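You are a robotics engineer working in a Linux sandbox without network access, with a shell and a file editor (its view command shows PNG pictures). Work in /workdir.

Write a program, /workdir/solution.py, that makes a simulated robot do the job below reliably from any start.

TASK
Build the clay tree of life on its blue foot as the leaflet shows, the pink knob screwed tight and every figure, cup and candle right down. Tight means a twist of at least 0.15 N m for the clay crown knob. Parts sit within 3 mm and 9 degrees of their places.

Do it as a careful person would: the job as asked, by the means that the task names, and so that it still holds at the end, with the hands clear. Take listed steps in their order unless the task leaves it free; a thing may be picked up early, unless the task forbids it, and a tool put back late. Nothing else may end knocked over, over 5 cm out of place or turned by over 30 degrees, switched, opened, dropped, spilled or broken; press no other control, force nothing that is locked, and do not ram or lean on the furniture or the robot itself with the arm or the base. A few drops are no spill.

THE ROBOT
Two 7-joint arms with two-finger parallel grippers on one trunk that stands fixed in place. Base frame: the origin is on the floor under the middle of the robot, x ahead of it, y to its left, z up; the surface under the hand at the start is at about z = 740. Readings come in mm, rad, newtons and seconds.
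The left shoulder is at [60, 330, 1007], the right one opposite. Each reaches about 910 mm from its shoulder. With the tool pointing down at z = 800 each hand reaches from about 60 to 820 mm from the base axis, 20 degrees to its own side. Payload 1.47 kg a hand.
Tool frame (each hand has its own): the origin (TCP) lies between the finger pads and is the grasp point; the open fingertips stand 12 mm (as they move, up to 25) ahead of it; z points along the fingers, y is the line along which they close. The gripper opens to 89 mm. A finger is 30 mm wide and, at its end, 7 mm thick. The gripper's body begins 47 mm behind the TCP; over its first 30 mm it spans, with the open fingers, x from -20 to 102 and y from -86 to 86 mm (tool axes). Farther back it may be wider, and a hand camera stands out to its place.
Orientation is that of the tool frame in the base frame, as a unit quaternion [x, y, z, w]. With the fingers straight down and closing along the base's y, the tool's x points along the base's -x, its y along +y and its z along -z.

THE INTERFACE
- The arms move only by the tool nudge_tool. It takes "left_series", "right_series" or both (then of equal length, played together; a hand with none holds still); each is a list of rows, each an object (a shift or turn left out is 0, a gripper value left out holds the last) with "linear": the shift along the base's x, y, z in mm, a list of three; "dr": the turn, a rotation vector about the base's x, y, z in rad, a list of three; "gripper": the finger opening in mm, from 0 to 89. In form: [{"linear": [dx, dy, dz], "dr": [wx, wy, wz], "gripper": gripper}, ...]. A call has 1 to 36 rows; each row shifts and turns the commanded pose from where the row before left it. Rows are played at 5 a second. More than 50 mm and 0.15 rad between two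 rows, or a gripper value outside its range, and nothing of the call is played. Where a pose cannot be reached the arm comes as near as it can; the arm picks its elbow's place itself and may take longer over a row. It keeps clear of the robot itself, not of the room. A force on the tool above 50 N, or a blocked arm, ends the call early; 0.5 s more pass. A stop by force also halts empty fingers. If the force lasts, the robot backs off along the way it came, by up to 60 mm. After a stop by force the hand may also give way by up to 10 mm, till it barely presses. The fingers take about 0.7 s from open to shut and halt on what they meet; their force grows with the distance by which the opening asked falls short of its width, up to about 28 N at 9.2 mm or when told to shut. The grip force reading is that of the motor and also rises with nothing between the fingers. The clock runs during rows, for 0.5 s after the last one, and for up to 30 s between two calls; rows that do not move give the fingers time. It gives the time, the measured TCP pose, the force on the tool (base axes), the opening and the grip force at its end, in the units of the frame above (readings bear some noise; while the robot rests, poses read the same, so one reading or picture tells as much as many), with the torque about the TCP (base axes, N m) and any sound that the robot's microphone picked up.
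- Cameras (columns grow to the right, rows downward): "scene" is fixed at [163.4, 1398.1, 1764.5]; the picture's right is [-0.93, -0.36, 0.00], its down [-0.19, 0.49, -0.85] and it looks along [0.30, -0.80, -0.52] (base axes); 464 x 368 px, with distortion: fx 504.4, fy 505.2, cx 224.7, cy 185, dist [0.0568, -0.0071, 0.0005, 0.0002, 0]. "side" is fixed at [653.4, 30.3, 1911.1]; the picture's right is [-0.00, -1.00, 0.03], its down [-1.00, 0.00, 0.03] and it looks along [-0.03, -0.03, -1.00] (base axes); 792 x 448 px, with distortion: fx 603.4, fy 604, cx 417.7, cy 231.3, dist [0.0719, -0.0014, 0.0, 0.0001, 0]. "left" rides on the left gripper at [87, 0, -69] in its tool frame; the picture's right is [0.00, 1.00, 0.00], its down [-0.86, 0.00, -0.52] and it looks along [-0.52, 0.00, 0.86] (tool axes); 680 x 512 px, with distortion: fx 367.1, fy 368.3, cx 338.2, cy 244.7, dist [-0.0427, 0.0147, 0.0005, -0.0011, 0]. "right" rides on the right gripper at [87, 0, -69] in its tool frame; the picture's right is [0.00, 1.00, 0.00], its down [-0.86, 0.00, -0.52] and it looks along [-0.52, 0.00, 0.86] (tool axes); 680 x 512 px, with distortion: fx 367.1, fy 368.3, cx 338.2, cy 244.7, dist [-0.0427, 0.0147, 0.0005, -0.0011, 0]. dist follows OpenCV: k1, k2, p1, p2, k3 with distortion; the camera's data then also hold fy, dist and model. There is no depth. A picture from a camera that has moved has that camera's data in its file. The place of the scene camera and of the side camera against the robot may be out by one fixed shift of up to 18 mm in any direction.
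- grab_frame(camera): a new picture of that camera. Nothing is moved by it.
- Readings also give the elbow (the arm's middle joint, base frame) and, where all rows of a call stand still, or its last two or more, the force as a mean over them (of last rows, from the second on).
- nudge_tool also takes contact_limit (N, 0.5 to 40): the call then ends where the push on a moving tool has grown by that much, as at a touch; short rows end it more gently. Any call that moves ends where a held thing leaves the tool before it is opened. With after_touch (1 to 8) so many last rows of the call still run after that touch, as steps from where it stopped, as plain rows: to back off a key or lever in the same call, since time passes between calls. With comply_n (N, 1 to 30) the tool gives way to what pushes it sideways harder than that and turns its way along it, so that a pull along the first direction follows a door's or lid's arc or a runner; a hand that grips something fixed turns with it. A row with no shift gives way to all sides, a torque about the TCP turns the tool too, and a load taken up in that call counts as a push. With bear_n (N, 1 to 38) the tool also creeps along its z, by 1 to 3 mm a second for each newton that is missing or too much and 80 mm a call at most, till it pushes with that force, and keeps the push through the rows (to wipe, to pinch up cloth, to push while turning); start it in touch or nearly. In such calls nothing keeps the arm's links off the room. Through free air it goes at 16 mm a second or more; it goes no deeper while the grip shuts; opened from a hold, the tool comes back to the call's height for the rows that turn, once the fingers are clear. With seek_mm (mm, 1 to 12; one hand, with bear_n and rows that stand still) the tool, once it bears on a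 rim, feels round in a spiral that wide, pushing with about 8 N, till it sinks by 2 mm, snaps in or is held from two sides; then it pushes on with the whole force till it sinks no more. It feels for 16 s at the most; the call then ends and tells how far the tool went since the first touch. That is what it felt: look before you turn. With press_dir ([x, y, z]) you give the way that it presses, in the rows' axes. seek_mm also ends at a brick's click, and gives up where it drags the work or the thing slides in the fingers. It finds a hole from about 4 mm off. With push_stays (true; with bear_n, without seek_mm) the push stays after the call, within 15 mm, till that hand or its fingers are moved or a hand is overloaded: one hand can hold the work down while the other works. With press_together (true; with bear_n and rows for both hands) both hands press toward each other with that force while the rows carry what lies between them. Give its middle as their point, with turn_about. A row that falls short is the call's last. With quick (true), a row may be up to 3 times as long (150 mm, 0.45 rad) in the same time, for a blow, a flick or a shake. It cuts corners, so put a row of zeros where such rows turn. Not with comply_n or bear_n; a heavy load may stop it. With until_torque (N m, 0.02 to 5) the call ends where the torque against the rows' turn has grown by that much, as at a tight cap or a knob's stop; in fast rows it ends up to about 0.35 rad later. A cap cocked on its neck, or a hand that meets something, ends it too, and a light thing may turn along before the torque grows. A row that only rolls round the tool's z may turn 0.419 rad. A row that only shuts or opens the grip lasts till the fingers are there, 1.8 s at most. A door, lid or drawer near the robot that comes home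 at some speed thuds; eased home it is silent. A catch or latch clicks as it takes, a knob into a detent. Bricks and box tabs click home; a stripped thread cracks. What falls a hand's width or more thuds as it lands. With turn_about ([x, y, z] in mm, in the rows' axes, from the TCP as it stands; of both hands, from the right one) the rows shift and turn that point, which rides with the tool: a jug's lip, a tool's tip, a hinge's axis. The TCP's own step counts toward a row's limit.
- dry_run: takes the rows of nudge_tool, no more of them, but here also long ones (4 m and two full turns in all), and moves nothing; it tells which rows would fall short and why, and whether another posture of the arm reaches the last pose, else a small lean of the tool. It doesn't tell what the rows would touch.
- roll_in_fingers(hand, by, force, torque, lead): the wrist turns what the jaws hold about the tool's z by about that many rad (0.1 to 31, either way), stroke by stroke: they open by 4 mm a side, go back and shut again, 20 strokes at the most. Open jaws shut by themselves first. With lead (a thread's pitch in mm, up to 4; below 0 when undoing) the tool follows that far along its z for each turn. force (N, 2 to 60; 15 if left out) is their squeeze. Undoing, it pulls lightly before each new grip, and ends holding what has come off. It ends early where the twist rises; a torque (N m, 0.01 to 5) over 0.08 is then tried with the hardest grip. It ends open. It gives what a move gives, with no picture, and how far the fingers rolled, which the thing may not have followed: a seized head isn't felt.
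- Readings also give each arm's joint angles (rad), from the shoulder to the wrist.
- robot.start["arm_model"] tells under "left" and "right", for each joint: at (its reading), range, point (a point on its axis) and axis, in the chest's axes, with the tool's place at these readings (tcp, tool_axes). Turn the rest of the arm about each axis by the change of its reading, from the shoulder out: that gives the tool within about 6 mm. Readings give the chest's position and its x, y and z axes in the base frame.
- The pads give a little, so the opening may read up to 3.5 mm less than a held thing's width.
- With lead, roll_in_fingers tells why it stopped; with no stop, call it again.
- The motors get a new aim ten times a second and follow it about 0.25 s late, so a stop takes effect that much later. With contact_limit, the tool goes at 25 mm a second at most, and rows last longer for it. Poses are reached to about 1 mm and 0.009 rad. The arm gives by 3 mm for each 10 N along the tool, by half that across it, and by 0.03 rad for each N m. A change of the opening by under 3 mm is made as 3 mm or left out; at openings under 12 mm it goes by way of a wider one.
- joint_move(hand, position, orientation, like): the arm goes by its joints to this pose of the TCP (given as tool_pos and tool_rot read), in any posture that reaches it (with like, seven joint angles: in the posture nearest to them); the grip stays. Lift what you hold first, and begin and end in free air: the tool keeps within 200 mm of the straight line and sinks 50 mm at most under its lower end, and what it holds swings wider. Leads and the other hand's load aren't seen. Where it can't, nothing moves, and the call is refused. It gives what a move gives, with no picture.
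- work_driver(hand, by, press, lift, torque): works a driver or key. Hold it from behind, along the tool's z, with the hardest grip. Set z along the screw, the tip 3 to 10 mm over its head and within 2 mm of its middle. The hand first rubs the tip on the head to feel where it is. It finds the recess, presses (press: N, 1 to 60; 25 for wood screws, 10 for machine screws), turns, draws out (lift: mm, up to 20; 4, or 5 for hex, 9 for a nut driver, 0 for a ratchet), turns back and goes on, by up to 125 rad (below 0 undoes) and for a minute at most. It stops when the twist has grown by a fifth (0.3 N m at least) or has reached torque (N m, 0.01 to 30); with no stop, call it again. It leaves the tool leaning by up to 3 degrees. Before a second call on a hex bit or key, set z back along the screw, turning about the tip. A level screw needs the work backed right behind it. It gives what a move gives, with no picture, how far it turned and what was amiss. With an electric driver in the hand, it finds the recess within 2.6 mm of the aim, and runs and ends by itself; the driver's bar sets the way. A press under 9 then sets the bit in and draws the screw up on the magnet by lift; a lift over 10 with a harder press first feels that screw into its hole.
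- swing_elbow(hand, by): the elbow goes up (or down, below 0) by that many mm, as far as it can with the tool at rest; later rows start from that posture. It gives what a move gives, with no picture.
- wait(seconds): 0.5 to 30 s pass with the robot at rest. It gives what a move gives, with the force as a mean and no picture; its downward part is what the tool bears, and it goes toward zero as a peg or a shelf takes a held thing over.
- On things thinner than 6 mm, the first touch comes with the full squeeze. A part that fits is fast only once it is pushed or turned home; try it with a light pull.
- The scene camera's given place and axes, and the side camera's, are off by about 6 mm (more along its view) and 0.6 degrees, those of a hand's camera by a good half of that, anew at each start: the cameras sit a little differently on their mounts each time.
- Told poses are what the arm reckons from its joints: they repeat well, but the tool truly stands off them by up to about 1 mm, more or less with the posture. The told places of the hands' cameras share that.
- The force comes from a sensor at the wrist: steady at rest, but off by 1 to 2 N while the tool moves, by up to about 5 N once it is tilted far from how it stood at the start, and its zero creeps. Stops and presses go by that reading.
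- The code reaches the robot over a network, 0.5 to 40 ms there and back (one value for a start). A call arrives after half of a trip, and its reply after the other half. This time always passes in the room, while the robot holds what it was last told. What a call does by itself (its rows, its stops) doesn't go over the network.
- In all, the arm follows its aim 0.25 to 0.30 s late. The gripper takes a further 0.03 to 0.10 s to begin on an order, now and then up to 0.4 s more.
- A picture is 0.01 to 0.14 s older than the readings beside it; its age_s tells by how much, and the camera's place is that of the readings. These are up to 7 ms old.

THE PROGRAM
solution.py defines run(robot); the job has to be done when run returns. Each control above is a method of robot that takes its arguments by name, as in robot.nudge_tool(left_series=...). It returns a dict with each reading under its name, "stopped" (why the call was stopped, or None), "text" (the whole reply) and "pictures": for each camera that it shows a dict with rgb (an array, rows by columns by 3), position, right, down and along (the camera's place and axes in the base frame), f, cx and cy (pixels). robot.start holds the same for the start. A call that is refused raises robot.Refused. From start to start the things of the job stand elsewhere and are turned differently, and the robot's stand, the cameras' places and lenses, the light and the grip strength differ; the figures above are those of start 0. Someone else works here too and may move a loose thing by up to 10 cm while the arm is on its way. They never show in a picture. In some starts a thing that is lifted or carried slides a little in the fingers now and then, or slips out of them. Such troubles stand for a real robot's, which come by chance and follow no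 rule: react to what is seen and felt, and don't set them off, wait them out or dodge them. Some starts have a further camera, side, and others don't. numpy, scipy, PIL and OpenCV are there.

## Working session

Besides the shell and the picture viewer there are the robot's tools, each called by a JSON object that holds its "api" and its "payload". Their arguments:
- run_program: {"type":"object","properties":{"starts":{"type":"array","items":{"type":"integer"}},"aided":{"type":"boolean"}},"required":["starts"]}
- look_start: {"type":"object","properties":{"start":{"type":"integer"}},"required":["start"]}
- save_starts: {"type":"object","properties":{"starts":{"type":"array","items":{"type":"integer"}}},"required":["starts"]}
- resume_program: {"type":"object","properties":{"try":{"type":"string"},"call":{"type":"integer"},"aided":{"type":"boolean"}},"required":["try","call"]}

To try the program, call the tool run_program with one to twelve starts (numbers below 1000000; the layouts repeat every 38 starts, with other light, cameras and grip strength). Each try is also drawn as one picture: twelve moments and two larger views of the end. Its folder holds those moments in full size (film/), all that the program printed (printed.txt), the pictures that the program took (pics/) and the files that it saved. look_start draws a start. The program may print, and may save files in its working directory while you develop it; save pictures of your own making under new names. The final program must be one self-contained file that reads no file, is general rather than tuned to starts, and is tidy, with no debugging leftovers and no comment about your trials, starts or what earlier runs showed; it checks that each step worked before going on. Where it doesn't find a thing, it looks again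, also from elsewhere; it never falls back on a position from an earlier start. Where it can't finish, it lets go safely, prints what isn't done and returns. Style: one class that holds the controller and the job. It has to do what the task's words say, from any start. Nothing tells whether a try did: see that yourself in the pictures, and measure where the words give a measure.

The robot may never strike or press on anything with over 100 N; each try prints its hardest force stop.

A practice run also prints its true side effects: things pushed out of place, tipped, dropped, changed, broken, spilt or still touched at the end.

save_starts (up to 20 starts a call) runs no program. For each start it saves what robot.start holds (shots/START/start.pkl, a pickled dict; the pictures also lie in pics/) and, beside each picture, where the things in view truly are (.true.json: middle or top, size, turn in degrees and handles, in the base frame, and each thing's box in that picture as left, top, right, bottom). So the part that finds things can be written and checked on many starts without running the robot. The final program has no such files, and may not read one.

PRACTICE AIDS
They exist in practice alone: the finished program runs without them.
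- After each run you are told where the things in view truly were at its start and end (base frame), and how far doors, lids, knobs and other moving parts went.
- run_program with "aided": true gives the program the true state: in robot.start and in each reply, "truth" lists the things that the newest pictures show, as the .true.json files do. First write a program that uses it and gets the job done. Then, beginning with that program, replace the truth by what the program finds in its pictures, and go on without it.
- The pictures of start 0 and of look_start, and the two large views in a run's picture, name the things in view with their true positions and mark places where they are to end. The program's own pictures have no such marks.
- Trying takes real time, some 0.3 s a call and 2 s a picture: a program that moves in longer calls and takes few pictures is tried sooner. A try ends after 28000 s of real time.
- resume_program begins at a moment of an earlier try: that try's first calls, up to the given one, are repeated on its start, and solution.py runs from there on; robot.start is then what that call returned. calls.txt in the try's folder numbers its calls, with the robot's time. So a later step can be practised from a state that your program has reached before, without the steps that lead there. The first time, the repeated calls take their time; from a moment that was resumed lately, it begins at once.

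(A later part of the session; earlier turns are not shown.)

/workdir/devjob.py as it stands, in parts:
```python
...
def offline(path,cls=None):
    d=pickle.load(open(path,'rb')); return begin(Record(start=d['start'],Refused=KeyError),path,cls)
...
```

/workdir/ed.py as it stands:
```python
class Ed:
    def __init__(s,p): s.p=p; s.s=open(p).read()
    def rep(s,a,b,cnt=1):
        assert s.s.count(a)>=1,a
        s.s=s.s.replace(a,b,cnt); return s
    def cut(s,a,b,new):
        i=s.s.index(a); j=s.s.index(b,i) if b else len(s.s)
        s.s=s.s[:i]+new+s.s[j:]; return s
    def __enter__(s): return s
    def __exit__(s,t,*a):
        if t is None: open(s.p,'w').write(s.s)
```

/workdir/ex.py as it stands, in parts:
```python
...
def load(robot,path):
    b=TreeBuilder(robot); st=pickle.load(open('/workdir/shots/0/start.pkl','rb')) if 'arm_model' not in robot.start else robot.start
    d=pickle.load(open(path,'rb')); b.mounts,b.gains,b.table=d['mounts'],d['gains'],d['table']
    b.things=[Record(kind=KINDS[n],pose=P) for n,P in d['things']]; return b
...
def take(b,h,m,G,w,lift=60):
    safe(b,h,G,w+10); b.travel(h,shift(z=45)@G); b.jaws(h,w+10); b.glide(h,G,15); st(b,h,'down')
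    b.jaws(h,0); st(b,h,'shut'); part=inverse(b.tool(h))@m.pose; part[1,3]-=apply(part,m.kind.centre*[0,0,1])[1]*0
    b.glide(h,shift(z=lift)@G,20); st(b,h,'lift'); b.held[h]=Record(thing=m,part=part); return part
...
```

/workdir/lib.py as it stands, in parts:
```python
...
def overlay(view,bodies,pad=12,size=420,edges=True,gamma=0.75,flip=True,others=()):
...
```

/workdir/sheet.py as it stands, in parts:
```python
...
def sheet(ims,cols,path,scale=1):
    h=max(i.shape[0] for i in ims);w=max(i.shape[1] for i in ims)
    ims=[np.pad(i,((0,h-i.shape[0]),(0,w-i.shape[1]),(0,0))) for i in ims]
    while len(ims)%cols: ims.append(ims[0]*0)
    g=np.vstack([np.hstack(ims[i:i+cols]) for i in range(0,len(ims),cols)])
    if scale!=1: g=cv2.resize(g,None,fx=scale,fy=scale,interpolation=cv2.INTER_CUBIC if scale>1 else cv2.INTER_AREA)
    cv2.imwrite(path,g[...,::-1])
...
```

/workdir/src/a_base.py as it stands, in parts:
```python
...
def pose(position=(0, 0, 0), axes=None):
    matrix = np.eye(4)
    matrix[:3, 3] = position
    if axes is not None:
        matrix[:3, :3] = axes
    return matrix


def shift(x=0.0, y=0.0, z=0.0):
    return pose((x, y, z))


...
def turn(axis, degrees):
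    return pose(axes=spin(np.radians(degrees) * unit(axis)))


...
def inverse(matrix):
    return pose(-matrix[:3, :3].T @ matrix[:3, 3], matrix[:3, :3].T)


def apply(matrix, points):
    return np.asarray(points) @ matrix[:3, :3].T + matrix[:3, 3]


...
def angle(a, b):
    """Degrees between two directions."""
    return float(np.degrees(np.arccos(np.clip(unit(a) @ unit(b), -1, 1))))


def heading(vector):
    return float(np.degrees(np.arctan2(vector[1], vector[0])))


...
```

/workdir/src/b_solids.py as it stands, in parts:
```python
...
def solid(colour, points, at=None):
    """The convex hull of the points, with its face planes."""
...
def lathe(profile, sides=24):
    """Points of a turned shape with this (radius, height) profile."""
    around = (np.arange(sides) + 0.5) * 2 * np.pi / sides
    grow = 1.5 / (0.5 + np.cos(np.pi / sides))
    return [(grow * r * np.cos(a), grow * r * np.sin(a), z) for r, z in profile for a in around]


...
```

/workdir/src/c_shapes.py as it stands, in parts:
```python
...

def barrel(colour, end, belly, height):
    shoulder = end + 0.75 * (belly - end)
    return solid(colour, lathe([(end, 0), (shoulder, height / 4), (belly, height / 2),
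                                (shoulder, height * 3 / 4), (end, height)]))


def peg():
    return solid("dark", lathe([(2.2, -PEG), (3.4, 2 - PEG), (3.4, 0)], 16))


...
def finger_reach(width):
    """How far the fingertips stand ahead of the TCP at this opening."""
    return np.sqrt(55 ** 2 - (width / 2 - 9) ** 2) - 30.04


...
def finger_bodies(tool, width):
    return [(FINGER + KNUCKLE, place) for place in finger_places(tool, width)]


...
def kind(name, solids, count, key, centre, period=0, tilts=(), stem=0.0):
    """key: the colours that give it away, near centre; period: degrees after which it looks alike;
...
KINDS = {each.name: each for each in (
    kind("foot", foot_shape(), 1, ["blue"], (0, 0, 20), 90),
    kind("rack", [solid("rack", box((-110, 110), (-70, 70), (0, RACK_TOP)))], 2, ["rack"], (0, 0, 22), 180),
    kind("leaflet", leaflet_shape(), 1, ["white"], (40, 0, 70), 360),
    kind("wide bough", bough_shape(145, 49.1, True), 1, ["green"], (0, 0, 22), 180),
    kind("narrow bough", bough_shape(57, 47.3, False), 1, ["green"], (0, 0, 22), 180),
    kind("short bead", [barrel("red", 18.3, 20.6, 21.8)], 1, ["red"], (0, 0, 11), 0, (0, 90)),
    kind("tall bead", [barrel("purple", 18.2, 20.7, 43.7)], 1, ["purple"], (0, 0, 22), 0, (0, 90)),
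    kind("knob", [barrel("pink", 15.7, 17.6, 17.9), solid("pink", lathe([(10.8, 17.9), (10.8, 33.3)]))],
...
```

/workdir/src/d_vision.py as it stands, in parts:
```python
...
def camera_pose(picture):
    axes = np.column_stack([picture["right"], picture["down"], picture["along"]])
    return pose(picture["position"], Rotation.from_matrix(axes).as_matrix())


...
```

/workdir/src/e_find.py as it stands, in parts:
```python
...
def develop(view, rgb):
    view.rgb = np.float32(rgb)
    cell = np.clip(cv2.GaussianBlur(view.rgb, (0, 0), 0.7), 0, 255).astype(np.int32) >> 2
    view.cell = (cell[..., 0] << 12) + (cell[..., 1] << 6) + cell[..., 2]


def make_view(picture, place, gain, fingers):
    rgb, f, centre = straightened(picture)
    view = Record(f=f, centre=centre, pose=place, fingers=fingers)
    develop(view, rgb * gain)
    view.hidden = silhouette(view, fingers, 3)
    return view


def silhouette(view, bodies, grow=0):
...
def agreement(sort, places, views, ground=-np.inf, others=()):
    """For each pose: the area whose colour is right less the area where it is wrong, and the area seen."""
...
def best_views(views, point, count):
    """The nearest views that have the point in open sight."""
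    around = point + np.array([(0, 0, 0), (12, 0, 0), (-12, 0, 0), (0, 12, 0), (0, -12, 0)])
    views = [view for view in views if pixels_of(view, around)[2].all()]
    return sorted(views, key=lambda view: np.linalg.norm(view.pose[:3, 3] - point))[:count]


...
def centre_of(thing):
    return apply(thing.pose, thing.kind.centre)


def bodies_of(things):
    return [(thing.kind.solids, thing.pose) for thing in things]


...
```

```bash
cd /workdir && sed -n '/call 195 /,/call 516/p' runs/021_start2/log.txt | cut -c1-190
```

```text
== call 195 t291 cpu52 wall189 short bead
 choose left [ 452.8 -276.7  739.6] tilt 0
 examine d [-0.9  0.1  0.6] rot0 e0.60 c0.53 n2
 plan left w41 pick 40/4 o48 place 40/4 c4.2 
  shut to 40.8 F [-0.2  0.1  0. ]
   [216] joint_move 
  hold n1 d [0.1 0.  0.1] r [ 1.9  0.8 -1.2] e0.45 c0.07 False
  hold n1 d [-0.2 -0.3 -0.2] r [ 0.2  0.4 -0.2] e0.44 c0.18 False
  hold n2 d [ 0.4  0.1 -0.4] r [-2.4  1.1 -2.4] e0.39 c-0.14 False
  track foot d [-1.3  1.1  0. ] r [-0.   0.   0.3] e0.65 c0.11 a11635
  lower left 1.7 off [ 0.8 -1.3] 108:[ 1.3 -0.9  2.1] 104:[ 1.6 -1.4 -0.6] 91:[-1.7 -0.7  0.1] 79:[-0.6  0.   0.1] 2:[-1.5  1.7  3.8]
  track foot d [ 0.4 -1.5 -0. ] r [-0.   0.  -0.4] e0.85 c0.48 a9180
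 seated short bead d [-0.2  0.9  0.3] rot0.1 e0.60 c0.46 a934 
== call 255 t380 cpu60 wall257 wide bough
 plan right w25 pick 0/8 o42 place -0/10 c0.7 
 plan right w25 pick 0/9 o47 place -0/10 c0.5 
 choose left [ 316.4 -187.8  739.6] tilt 0
 examine d [-0.4  0.1  1.3] rot0 e0.92 c0.81 n2
 plan left w17 pick -0/6 o24 place -0/7 c1.1 
  shut to 18.0 F [ 0.5  0.5 -0.5]
  hold n1 d [0.2 0.1 0.1] r [-0.1 -0.3 -0.1] e0.67 c0.33 True
  hold n1 d [-0.1  0.1 -0.1] r [0. 0. 0.] e0.63 c0.22 True
  lower left 0.4 off [ 0.7 -0.9] 89:[-0.1 -0.6  0.1] 88:[ 0.3 -1.1  0.9] 85:[ 0.1 -2.7  0. ] 57:[ 0.2 -0.6 -0.5] 45:[ 0.  -0.6 -0.2] 9:[ 0.3 -0.6 -0.3] 4:[-0.2 -1.  -0.1] 0:[-1.1  0.9  3.5]
 seated wide bough d [ 0.  -0.3 -0.6] rot0.4 e0.84 c0.67 a3470 
== call 303 t438 cpu64 wall299 left bird
 choose left [379.7 275.9 747.2] tilt 80
 examine d [0.1 0.  1.3] rot1 e0.58 c0.38 n2
 plan left w10 pick 0/1 o81 place -1/4 c7.6 REST [376.3   0.6 750.6] t80
  shut to 0.0 F [-0.1  0.1 -0.2]
 TROUBLE the fingers did not close on the bird
== call 319 t474 cpu77 wall318 left bird
 choose right [379.7 276.  748.5] tilt 80
  forget narrow bough [365.9 160.7 739.6]
 examine d [ 1.9  0.8 -1.1] rot11 e0.72 c0.50 n2
 plan right w39 pick 30/2 o66 place 29/5 c6.7 REST [376.3   0.6 750.6] t80
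   [330] joint_move 
  shut to 33.1 F [-1.4 -0.3  3.8]
  hold n1 d [ 0.8 -3.5  1. ] r [-5.8 -4.2  0.9] e0.69 c0.38 False
  lower left -3.2 off [-0.2 -0.3] 
== call 350 t539 cpu92 wall354 left bird
 choose right [376.2   0.3 747.5] tilt 80
 examine d [ 0.4 -0.2 -0.5] rot1 e0.75 c0.68 n2
 plan right w40 pick 61/4 o52 place -20/10 c6.4 
  shut to 35.5 F [ 0.9 -1.9  1.8]
  hold n1 d [0.1 1.7 0. ] r [ 0.9 -0.3 -2.1] e0.72 c0.36 True
  hold n1 d [0.1 0.1 0.1] r [-0.1 -0.  -0.2] e0.70 c0.28 True
  hold n2 d [ 0.9  0.  -0.7] r [-0.2 -0.5 -0.4] e0.66 c0.40 True
  lower left -3.2 off [0.6 0.6] 6:[-0.2  0.7 -0.1] 4:[-0.5  0.3 -0.2] -2:[-0.2  0.3  0.5] -3:[-0.1  0.1  2.5] -3:[-0.1  0.1  5.4]
 seated left bird d [-0.1 -0.6 -0.2] rot0.8 e0.77 c0.72 a729 
== call 394 t594 cpu97 wall393 right bird
 choose left [366.4 319.5 748.1] tilt 83
 examine d [-0.  -0.1  1.3] rot1 e0.77 c0.55 n2
 plan left w40 pick 4/2 o52 place -80/10 c8.6 
  shut to 35.5 F [0.2 0.2 0.2]
  hold n1 d [0.6 1.7 0.4] r [-1.  -3.5 -4.9] e0.65 c0.07 True
  track wide bough d [ 1.2 -1.2  0.2] r [-0.4  0.  -0.7] e0.65 c0.81 a306
  hold n1 d [0.2 0.1 0.2] r [0.2 0.1 0. ] e0.60 c0.09 True
  hold n2 d [ 1.1 -0.4 -0.8] r [-0.4  0.6 -0.4] e0.42 c0.09 False
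  track wide bough d [-1.5  0.5  0.5] r [0.5 0.9 0.5] e0.58 c0.53 a3154
  lower left -4.1 off [ 0.2 -1.2] 6:[ 0.4 -0.8 -0.1] 2:[ 0.6 -0.6 -0.3] -1:[ 0.6 -0.6  0.6] -4:[ 0.6 -0.7  1. ] -4:[-0.1  0.   3.3]
 seated right bird d [-1.   0.1 -0.4] rot2.3 e0.66 c0.56 a748 
== call 437 t659 cpu112 wall445 tall bead
 choose left [ 371.6 -399.4  739.6] tilt 0
 examine d [-0.3 -0.3  0.4] rot0 e0.81 c0.78 n2
 plan left w41 pick 30/7 o48 place 30/7 c1.5 
  shut to 39.6 F [-0.4  0.1 -0.3]
  hold n1 d [-0.5 -2.1 -0.5] r [-5.4  7.2 -4.9] e0.30 c0.09 False
  hold n1 d [ 0.7 -0.4  0.8] r [-6.3 -2.8  1.4] e0.23 c0.05 False
   [461] joint_move 
 TROUBLE no free way for the right hand
  hold n1 d [-0.2  1.4 -0.2] r [-3.9  1.3 -2.7] e0.16 c0.48 False
  lower left 16.8 off [ 2.3 -5.1] 17:[ 1.2 -3.4 10.4]
== call 470 t726 cpu125 wall495 tall bead
 choose left [ 374.2 -405.5  759. ] tilt 2
   [475] dry: left hand would fall short: row 11, 12, 13, 14, 15, 16, 17, 18 (row 11: the arm would meet the other arm; short by 6.0 mm and 0.087 rad; no clear posture reaches the last pose 
   [476] dry: left hand would fall short: row 11, 12, 13, 14, 15, 16, 17, 18, 19 (row 11: the arm would meet the other arm; short by 4.0 mm and 0.07 rad; no clear posture reaches the last po
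   [477] dry: left hand would fall short: row 13, 14, 15, 16, 17, 18, 19, 20, 21, 22 (row 13: the arm would meet the other arm; short by 5.0 mm and 0.087 rad; no clear posture reaches the la
   [478] dry: left hand would fall short: row 14, 15, 16, 17, 18, 19, 20, 21, 22, 23, 24 (row 14: the arm would meet the other arm; short by 5.0 mm and 0.087 rad; no clear posture reaches th
   [482] joint_move 
 TROUBLE no free way for the left hand
== call 482 t741 cpu132 wall505 tall bead
 choose left [ 374.2 -405.5  759. ] tilt 2
   [486] dry: left hand would fall short: row 14, 15, 16, 17, 18, 19, 20, 21, 22, 23, 24, 25, 26, 27, 28, 29 (row 14: the arm would meet the other arm; short by 3.0 mm and 0.035 rad; no clea
 TROUBLE the left hand fell short: None
== call 488 t755 cpu137 wall515 tall bead
 choose left [ 374.2 -405.5  759. ] tilt 2
   [492] dry: left hand would fall short: row 8, 9, 10, 11, 12, 13, 14, 15, 16, 17, 18, 19, 20, 21, 22 (row 8: the arm would meet the other arm; short by 4.0 mm and 0.052 rad; no clear postu
   [493] dry: left hand would fall short: row 23, 24, 25 (row 23: the arm would meet the other arm; short by 14.0 mm and 0.0 rad; no clear posture reaches the last pose from here; it does wi
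   [494] dry: left hand would fall short: row 29, 30, 31, 32, 33, 34, 35 (row 29: the arm would meet the other arm; short by 9.0 mm and 0.0 rad; no clear posture reaches the last pose from h
   [495] dry: left hand would fall short: row 25, 26, 27, 28, 29 (row 25: the arm would meet the other arm; short by 17.0 mm and 0.0 rad; no clear posture reaches the last pose from here; it
   [499] joint_move 
 TROUBLE no free way for the left hand
== call 499 t769 cpu144 wall524 tall bead
 choose left [ 374.2 -405.5  759. ] tilt 2
   [503] dry: left hand would fall short: row 14, 15, 16, 17, 18, 19, 20, 21, 22, 23, 24, 25, 26, 27, 28, 29 (row 14: the arm would meet the other arm; short by 3.0 mm and 0.035 rad; no clea
 TROUBLE the left hand fell short: None
== call 505 t784 cpu149 wall533 tall bead
 choose left [ 374.2 -405.5  759. ] tilt 2
   [509] dry: left hand would fall short: row 8, 9, 10, 11, 12, 13, 14, 15, 16, 17, 18, 19, 20, 21, 22 (row 8: the arm would meet the other arm; short by 4.0 mm and 0.052 rad; no clear postu
   [510] dry: left hand would fall short: row 23, 24, 25 (row 23: the arm would meet the other arm; short by 17.0 mm and 0.0 rad; no clear posture reaches the last pose from here; it does wi
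   [511] dry: left hand would fall short: row 29, 30, 31, 32, 33, 34, 35 (row 29: the arm would meet the other arm; short by 9.0 mm and 0.0 rad; no clear posture reaches the last pose from h
   [512] dry: left hand would fall short: row 25, 26, 27, 28, 29 (row 25: the arm would meet the other arm; short by 14.0 mm and 0.0 rad; no clear posture reaches the last pose from here; it
   [516] joint_move 
 TROUBLE no free way for the left hand
== call 516 t798 cpu156 wall542 tall bead
```

```bash
cd /workdir && cat > t19.py <<'EOF'
# show held samples of given kinds from runs
from devjob import *
def view_of(d):
    v=Record(f=d['f'],centre=d['centre'],pose=d['pose'],fingers=[(FINGER+KNUCKLE,P) for P in d['fingers']]); develop(v,d['rgb']); v.hidden=silhouette(v,v.fingers,3); return v
if __name__=='__main__':
    ims=[]
    for r in sys.argv[2:]:
        for i,(tag,d,bodies) in enumerate(pickle.load(open(f'runs/{r}/samples.pkl','rb'))):
            if tag=='hold' and sys.argv[1] in bodies[0][0]:
                ims.append(lab(overlay(view_of(d),[(KINDS[n].solids,P) for n,P in bodies],pad=35,size=290,flip=False),f'{r[:3]}.{r[9:]} {i}'))
    sheet(ims[:20],5,'tmp/a.png')
EOF
OMP_NUM_THREADS=1 python3 t19.py bead 021_start0 021_start2
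```

```text
(no output)
```

View /workdir/tmp/a.png

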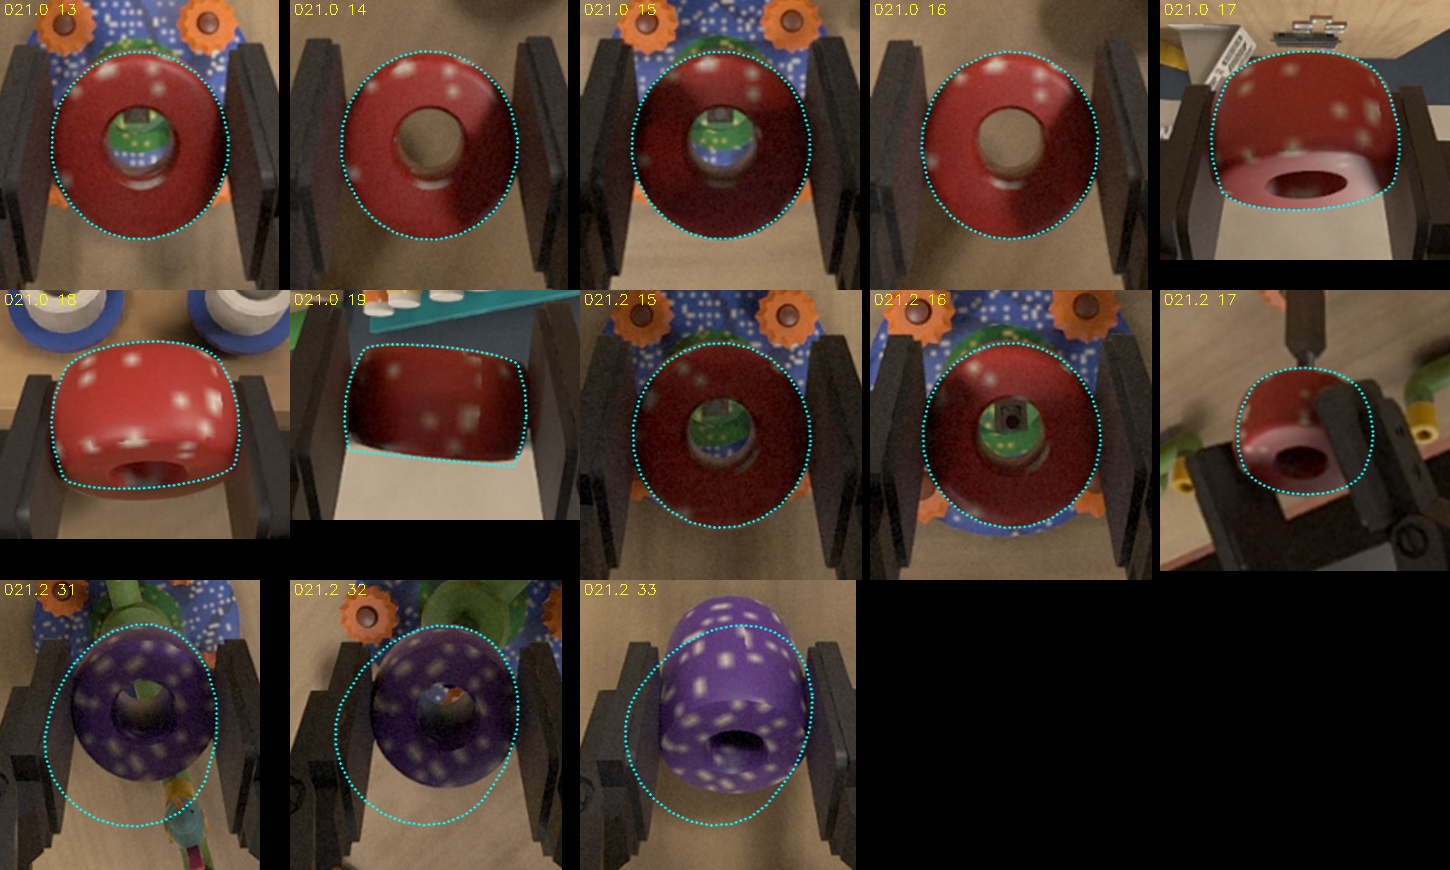

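```bash
cd /workdir && python3 - <<'EOF'
from ed import Ed
with Ed('src/c_shapes.py') as e:
    e.cut('def barrel(','def peg(','''def barrel_profile(end, belly, height):
    shoulder = end + 0.75 * (belly - end)
    return [(end, 0), (shoulder, height / 4), (belly, height / 2), (shoulder, height * 3 / 4), (end, height)]


def barrel(colour, end, belly, height):
    return solid(colour, lathe(barrel_profile(end, belly, height)))


def bead_shape(colour, end, belly, height):
    """A barrel with a bore, put together from wedges."""
    rings = np.reshape(lathe(barrel_profile(end, belly, height) + [(7.6, 0), (7.6, height)]), (7, 24, 3))
    return [solid(colour, [*rings[:5].take((k, k + 1, k + 2), 1, mode="wrap").reshape(-1, 3),
                           *rings[5:].take((k, k + 2), 1, mode="wrap").reshape(-1, 3)]) for k in range(0, 24, 2)]


''')
    e.rep('[barrel("red", 18.3, 20.6, 21.8)]','bead_shape("red", 18.3, 20.6, 21.8)').rep('[barrel("purple", 18.2, 20.7, 43.7)]','bead_shape("purple", 18.2, 20.7, 43.7)')
EOF
cat > t20.py <<'EOF'
from t19 import *
ims=[]
def tool_of(d):
    a,b=d['fingers']; w=np.linalg.norm(a[:3,3]-b[:3,3]); return a@shift(0,-w/2,-finger_reach(w)),w
for r,ids in (('021_start0',(13,15,17,19)),('021_start2',(15,16,31,32,33))):
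    S=pickle.load(open(f'runs/{r}/samples.pkl','rb'))
    for i in ids:
        tag,d,bodies=S[i]; v=view_of(d); k=KINDS[bodies[0][0]]; P=bodies[0][1]; T,w=tool_of(d)
        c=apply(inverse(T)@P,k.centre); c[1]=0
        t0=time.time()
        up=(inverse(T)@P)[:3,2]; base=heading((up[0],up[2]))
        places=np.array([T@pose((c[0]+x,0,c[2]+z))@turn(Y,90-base+a)@pose(-k.centre) for x in range(-16,17,4) for z in range(-16,17,4) for a in range(-40,41,10)])
        g=agreement(k,places,[v])[0]; o=np.argsort(-g)[:40:8]
        fs=[fit(k,places[j],[v],(4,4,4,8,8,8),reaches=(9,6,4,3,2,2)) for j in o]
        f=max(fs,key=merit_of); Q=inverse(T)@f.pose
        print(r,i,'tip z %.1f'%finger_reach(w),'was',c,'now',apply(Q,k.centre),'tilt in world %.1f'%angle(f.pose[:3,2],Z),f'e{f.edges:.2f} c{f.colour:.2f}',[round(x.edges,2) for x in fs],round(time.time()-t0,1))
        ims.append(lab(overlay(v,bodies_of([f]),pad=35,size=290,flip=False),f'{r[9:]} {i}'))
sheet(ims,5,'tmp/a.png')
EOF
OMP_NUM_THREADS=1 python3 t20.py
```

```text
021_start0 13 tip z 23.7 was [-9.7  0.  17.7] now [-7.3 -0.6 15.3] tilt in world 8.4 e0.61 c0.60 [np.float64(0.57), np.float64(0.61), np.float64(0.61), np.float64(0.38), np.float64(0.36)] 0.2
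021_start0 15 tip z 23.8 was [-10.9   0.   16.8] now [-9.9 -0.2 15.9] tilt in world 5.6 e0.39 c0.03 [np.float64(0.39), np.float64(0.3), np.float64(0.25), np.float64(0.21), np.float64(0.27)] 0.2
021_start0 17 tip z 23.8 was [ 6.   0.  14.6] now [-0.5  0.5 28.9] tilt in world 25.4 e0.35 c0.44 [np.float64(0.35), np.float64(0.26), np.float64(0.43), np.float64(0.38), np.float64(0.41)] 0.3
021_start0 19 tip z 23.7 was [-12.4   0.   17.8] now [-25.5  -0.8  33.8] tilt in world 15.4 e0.42 c0.49 [np.float64(0.42), np.float64(0.55), np.float64(0.27), np.float64(0.55), np.float64(0.18)] 0.3
021_start2 15 tip z 23.8 was [-9.5  0.  16.5] now [-9.1  0.  16.2] tilt in world 3.2 e0.38 c0.22 [np.float64(0.38), np.float64(0.36), np.float64(0.21), np.float64(0.35), np.float64(0.4)] 0.2
021_start2 16 tip z 23.8 was [-9.7  0.  16.3] now [-15.4   0.1  23.7] tilt in world 5.5 e0.37 c0.46 [np.float64(0.37), np.float64(0.38), np.float64(0.34), np.float64(0.35), np.float64(0.2)] 0.2
021_start2 31 tip z 23.9 was [-0.7  0.  12.1] now [-9.3 -0.1 27.4] tilt in world 3.2 e0.60 c0.41 [np.float64(0.55), np.float64(0.6), np.float64(0.51), np.float64(0.5), np.float64(0.31)] 0.3
021_start2 32 tip z 23.9 was [ 0.   0.  12.9] now [-8.9 -0.6 27.1] tilt in world 12.7 e0.61 c0.39 [np.float64(0.61), np.float64(0.52), np.float64(0.31), np.float64(0.53), np.float64(0.58)] 0.3
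021_start2 33 tip z 23.9 was [-0.2  0.  12.7] now [-4.9 -0.3 26.3] tilt in world 28.5 e0.77 c0.85 [np.float64(0.77), np.float64(0.55), np.float64(0.76), np.float64(0.46), np.float64(0.32)] 0.4
```

View /workdir/tmp/a.png

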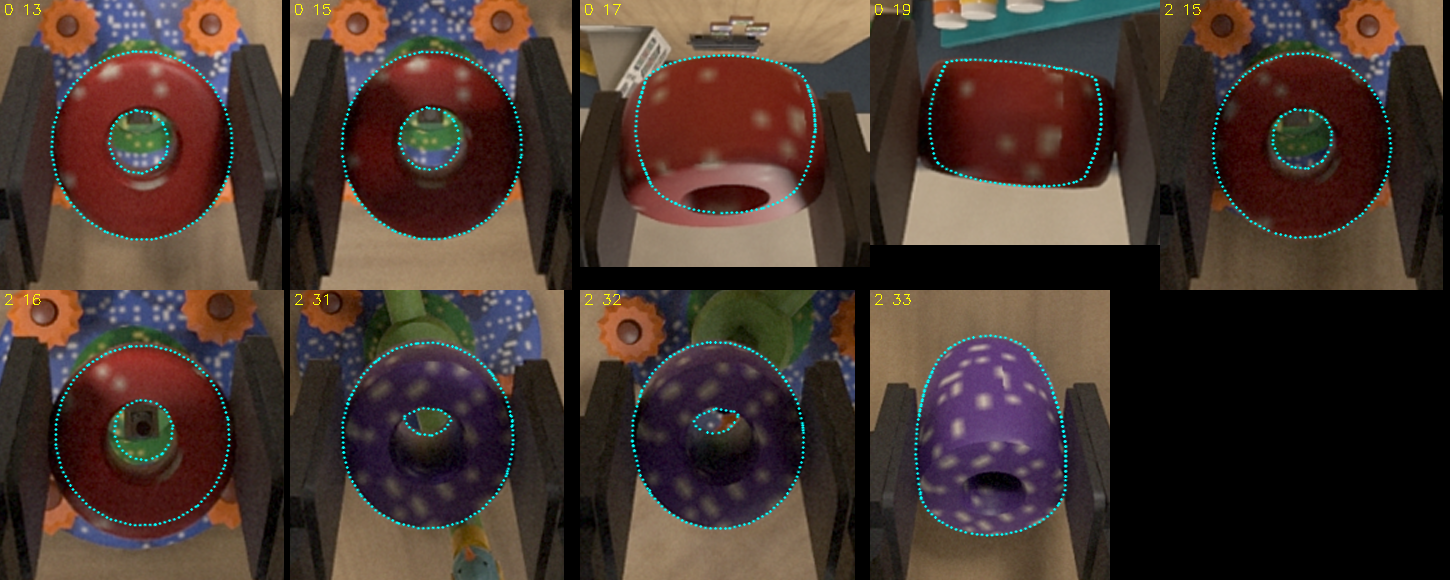

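```bash
cd /workdir && cat t11.py | cut -c1-260; cat t10.py | cut -c1-260; python3 - <<'EOF'
from devjob import *
d=pickle.load(open('runs/021_start0/state44.pkl','rb'))
for n,P in d['things']:
    if n in('rack','cup','short candle','long candle'): print(n,P[:3,3],round(heading(P[:3,0])))
print([ (P[:3,3],round(heading(P[:3,0]))) for n,P in pickle.load(open('tmp/det0.pkl','rb')) if n=='rack'])
EOF
cat both.sh; ls runs/021_start0/pics | head -32 | tr '\n' ' '
```

```text
from t8 import *
from t9 import STARTS
rng=np.random.default_rng(0)
D=pickle.load(open('tmp/pix.pkl','rb'))
if os.path.exists('tmp/pix2.pkl'): D.update(pickle.load(open('tmp/pix2.pkl','rb')))
if not os.path.exists('tmp/floor.pkl'):
    fl=[];fg=[]
    for s in STARTS:
        S,V=survey(s)
        for v in (V[0],V[4],V[5],V[7],V[11],V[12]):
            px=v.rgb[:110].reshape(-1,3); f=colour_features(px); px=px[(f[:,0]>0.4)&(f[:,0]<0.9)&(f[:,1]>-0.45)&(f[:,1]<0)]
            fl.append(px[rng.permutation(len(px))[:500]])
            px=v.rgb[cv2.erode(np.uint8(v.hidden),np.ones((11,11)))>0]; fg.append(px[rng.permutation(len(px))[:200]])
    pickle.dump((np.concatenate(fl),np.concatenate(fg)),open('tmp/floor.pkl','wb'))
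fl,fg=pickle.load(open('tmp/floor.pkl','rb'))
D[('floor','floor')]=fl; D[('dark','finger')]=fg
names=['table','floor','rack','orange','yellow','teal','pink','red','purple','green','blue','white','dark']
K=dict(table=3,floor=1,rack=2,orange=2,yellow=3,teal=2,pink=2,red=2,purple=2,green=3,blue=2,white=2,dark=3)
F=[];L=[]
for i,n in enumerate(names):
    parts=[v for k,v in D.items() if k[0]==n and len(v)>500]
    v=np.concatenate([p[rng.integers(0,len(p),12000//len(parts))] for p in parts]); v=np.clip(v+rng.uniform(-2,2,v.shape),0,255)
    f=colour_features(v); f+=rng.normal(0,1,f.shape)*([.004,.006,.03] if n in('table','rack') else [.015,.02,.05])
    F.append(f);L.append(np.full(len(f),i))
F=np.concatenate(F);L=np.concatenate(L)
C=[]
for i,n in enumerate(names):
    f=F[L==i]; u=np.linalg.svd((f-f.mean(0))*[1,1,.5],full_matrices=False)[2][0]; o=np.argsort(f@u)
    for ch in np.array_split(o,K[n]): C.append([i,1/K[n],np.median(f[ch],0),np.cov(f[ch].T)*.5])
cls=np.array([c[0] for c in C])
def dens(F):
    m=np.array([(((F-c[2])@np.linalg.inv(np.linalg.cholesky(c[3])).T)**2).sum(1) for c in C]).T
    return m,np.array([c[1]/np.sqrt(np.linalg.det(c[3])) for c in C])*(1+m/8)**-5.5
for it in range(40):
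    m,p=dens(F); p=p*np.where(cls[None]==L[:,None],1,0.01); p/=p.sum(1,keepdims=True); p*=cls[None]==L[:,None]
    for j,c in enumerate(C):
        w=p[:,j]*11/(8+m[:,j]); c[2]=w@F/w.sum(); d=F-c[2]; c[3]=(d*w[:,None]).T@d/p[:,j].sum()+np.diag([1e-4,1e-4,1e-3]); c[1]=p[:,j].sum()/p[:,cls==c[0]].sum()
m,p=dens(F); P=np.array([p[:,cls==i].sum(1) for i in range(len(names))]).T; P/=P.sum(1,keepdims=True)
for i,n in enumerate(names):
    r=P[L==i].mean(0); print(n,' '.join(f'{names[j]}:{r[j]:.2f}' for j in np.argsort(-r)[:3]))
out='''
# ---------------------------------------------------------------- paints
# Each paint is a mix of blobs over log(red / green), log(blue / green) and log(brightness):
# its name, the blob's weight, its middle and the lower triangle of its spread.

COLOURS = ("table", "floor", "rack", "orange", "yellow", "teal", "pink", "red", "purple", "green",
           "blue", "white", "dark")
WOOD = np.array([140.0, 108.0, 72.0])
PALETTE = (
'''
for i,w,mu,S in C:
    Lc=np.linalg.cholesky(S)
    out+=f'    ("{names[i]}", {w*(2 if i==0 else .5 if i==1 else 1):.2f}, ({", ".join(f"{x:.3f}" for x in mu)}), ({", ".join(f"{x:.3f}" for x in Lc[np.tril_indices(3)])})),\n'
open('src/c_palette.py','w').write(out+')\n')
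from t8 import *
from t9 import STARTS
rng=np.random.default_rng(0)
D={}
for s in STARTS:
    S,V=survey(s); T=[Record(kind=KINDS[n],pose=P) for n,P,e,c in pickle.load(open(f'tmp/seed{s}.pkl','rb'))]
    B=bodies_of(T)
    for v in V[:6]+V[7:13]:
        for th in T:
            m=silhouette(v,bodies_of([th]))&~v.hidden
            if th.kind.name=='rack': m&=rng.random(m.shape)<0.05
            if th.kind.name=='foot': m&=rng.random(m.shape)<0.3
            r,c=np.nonzero(m)
            if len(r)<20: continue
            px=np.c_[c,r].astype(float)
            d0,c0=first_hit(v,bodies_of([th]),px); d1,c1=first_hit(v,B,px); ok=(d0<=d1+1e-6)&(c0>=0)
            for o in ((1.3,0),(-1.3,0),(0,1.3),(0,-1.3)): ok&=first_hit(v,B,px+o)[1]==c0
            cell=v.cell[r,c]; rgb=np.c_[cell>>12,(cell>>6)&63,cell&63]*4+1.5
            for k in np.unique(c0[ok]): D.setdefault((COLOURS[k],th.kind.name),[]).append(rgb[ok&(c0==k)])
        # table: around the things
        far=silhouette(v,B,2)|v.hidden; near=silhouette(v,B,25)&~far
        r,c=np.nonzero(near&(rng.random(near.shape)<0.05)); cell=v.cell[r,c]
        D.setdefault(('table','table'),[]).append(np.c_[cell>>12,(cell>>6)&63,cell&63]*4+1.5)
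D={k:np.concatenate(v) for k,v in D.items()}
pickle.dump(D,open('tmp/pix.pkl','wb'))
ims=[]
for k,v in sorted(D.items()):
    f=colour_features(v); print(k,len(v),np.median(f,0).round(2),(np.subtract(*np.percentile(f,[84,16],0))/2).round(2))
    im=np.full((200,200,3),60,np.uint8); i=rng.permutation(len(v))[:20000]
    u=np.clip(np.int32((f[i,:2]*[1,-1]+[2,1.8])*45),0,199); im[u[:,1],u[:,0]]=np.clip(v[i]*1.3,0,255); ims.append(lab(im,k[0]+' '+k[1]))
sheet(ims,8,'tmp/a.png')
rack [649.9 199.7 739.7] 90
rack [ 708.  -304.8  739.8] 64
cup [ 650.7 -339.7  761.8] 14
cup [ 675.6 -289.5  761.8] 18
long candle [ 765.  -271.4  745.8] 0
long candle [ 740.2 -321.6  745.8] -21
short candle [ 715.4 -371.7  745.8] -14
cup [ 629.1 -388.2  752.8] -9
short candle [ 705.3 -444.6  739.8] 12
cup [ 638.6 -414.8  752.8] 4
[(array([649.8, 199.8, 740. ]), 90), (array([ 695.2, -329.9,  740. ]), 64)]
export OMP_NUM_THREADS=1 OPENBLAS_NUM_THREADS=1; (python3 t8.py 0 2 8 9 12 14 > tmp/o1.txt 2>&1 & python3 t8.py 20 21 28 30 31 35 > tmp/o2.txt 2>&1; wait); cat tmp/o1.txt tmp/o2.txt; python3 -c "
import cv2,numpy as np
cv2.imwrite('tmp/a.png',np.vstack([cv2.imread('tmp/a0.png'),cv2.imread('tmp/a20.png')]))"
000_left.json 000_left.png 000_right.json 000_right.png 000_scene.json 000_scene.png 000_side.json 000_side.png 003_left.json 003_left.png 006_left.json 006_left.png 008_left.json 008_left.png 010_left.json 010_left.png 013_left.json 013_left.png 015_left.json 015_left.png 017_left.json 017_left.png 022_right.json 022_right.png 024_right.json 024_right.png 027_right.json 027_right.png 029_right.json 029_right.png 031_right.json 031_right.png 
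```

```bash
cd /workdir && cat >> devjob.py <<'EOF'
def survey_views(run):
    """the survey views of a run, rebuilt from its pictures and first checkpoint"""
    import json; from PIL import Image
    st=sorted(glob.glob(f'{run}/state*.pkl'),key=lambda p:int(p.split('state')[-1][:-4]))[0]; b=offline(st); V=[]
    for hand in HANDS:
        for k,n in enumerate([n for n in sorted(glob.glob(f'{run}/pics/*_{hand}.json')) if '000_' not in n][:7]):
            j=json.load(open(n)); j['rgb']=np.array(Image.open(n[:-4]+'png').convert('RGB')); C=camera_pose(j)
            s0=b.start0; j0=json.load(open(f'{run}/pics/000_{hand}.json')); T0=pose(s0[hand+'_tool_pos'],Rotation.from_quat(s0[hand+'_tool_rot']).as_matrix())
            T=C@inverse(camera_pose(j0))@T0
            V.append(make_view(j,C@b.mounts[hand],b.gains[hand],finger_bodies(T,35 if k==6 else 88.7)))
    return b,V
EOF
cat > t21.py <<'EOF'
from devjob import *
b,V=survey_views('runs/021_start0')
R=[t for t in b.things if t.kind.name=='rack'][1]; good=[P for n,P in pickle.load(open('tmp/det0.pkl','rb')) if n=='rack'][1]
vs=best_views(V,centre_of(R),4); ims=[]
for P in (R.pose,good):
    f=fit(R.kind,P,vs,[1e-3]*6,reaches=(2,)); print(f.edges,f.colour,f.gain)
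for v in vs[:3]:
    ims.append(overlay(v,bodies_of([R]),pad=40,size=420,flip=False))
for v in vs[:3]:
    c=CHANCES[v.cell][...,COLOURS.index('rack')]; w=Record(**{**vars(v),'rgb':np.dstack([c*255]*3)})
    ims.append(overlay(w,bodies_of([R]),pad=40,size=420,flip=False))
sheet(ims,3,'tmp/a.png')
EOF
OMP_NUM_THREADS=1 python3 t21.py
```

```text
0.4556603773584906 0.23584341058939112 5625.992596072225
0.8240165631469979 0.5009157617643623 11749.693416891654
```

View /workdir/tmp/a.png

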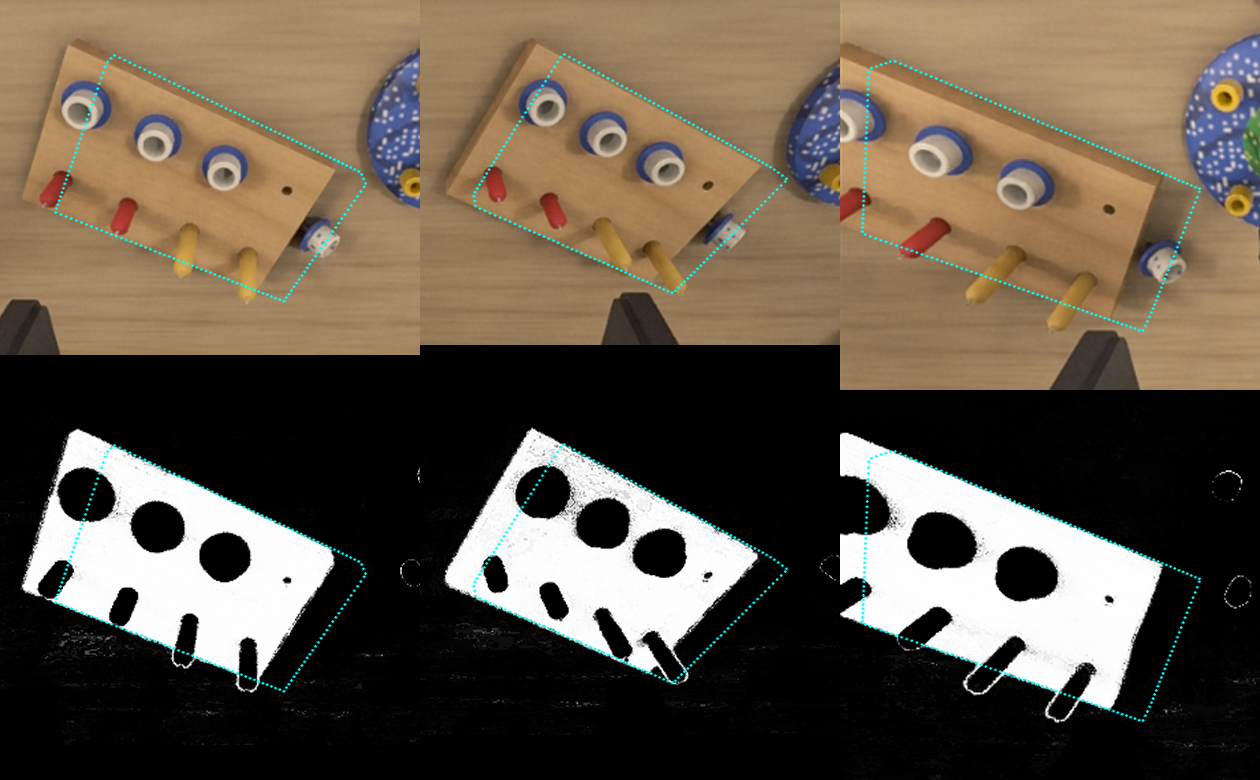

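```bash
cd /workdir && wc -l src/*.py devjob.py
```

```text
    86 src/a_base.py
    56 src/b_solids.py
    39 src/c_palette.py
   169 src/c_shapes.py
   159 src/d_vision.py
   384 src/e_find.py
   192 src/f_arm.py
   265 src/g_grips.py
   786 src/h_job.py
   134 devjob.py
  2270 total
```

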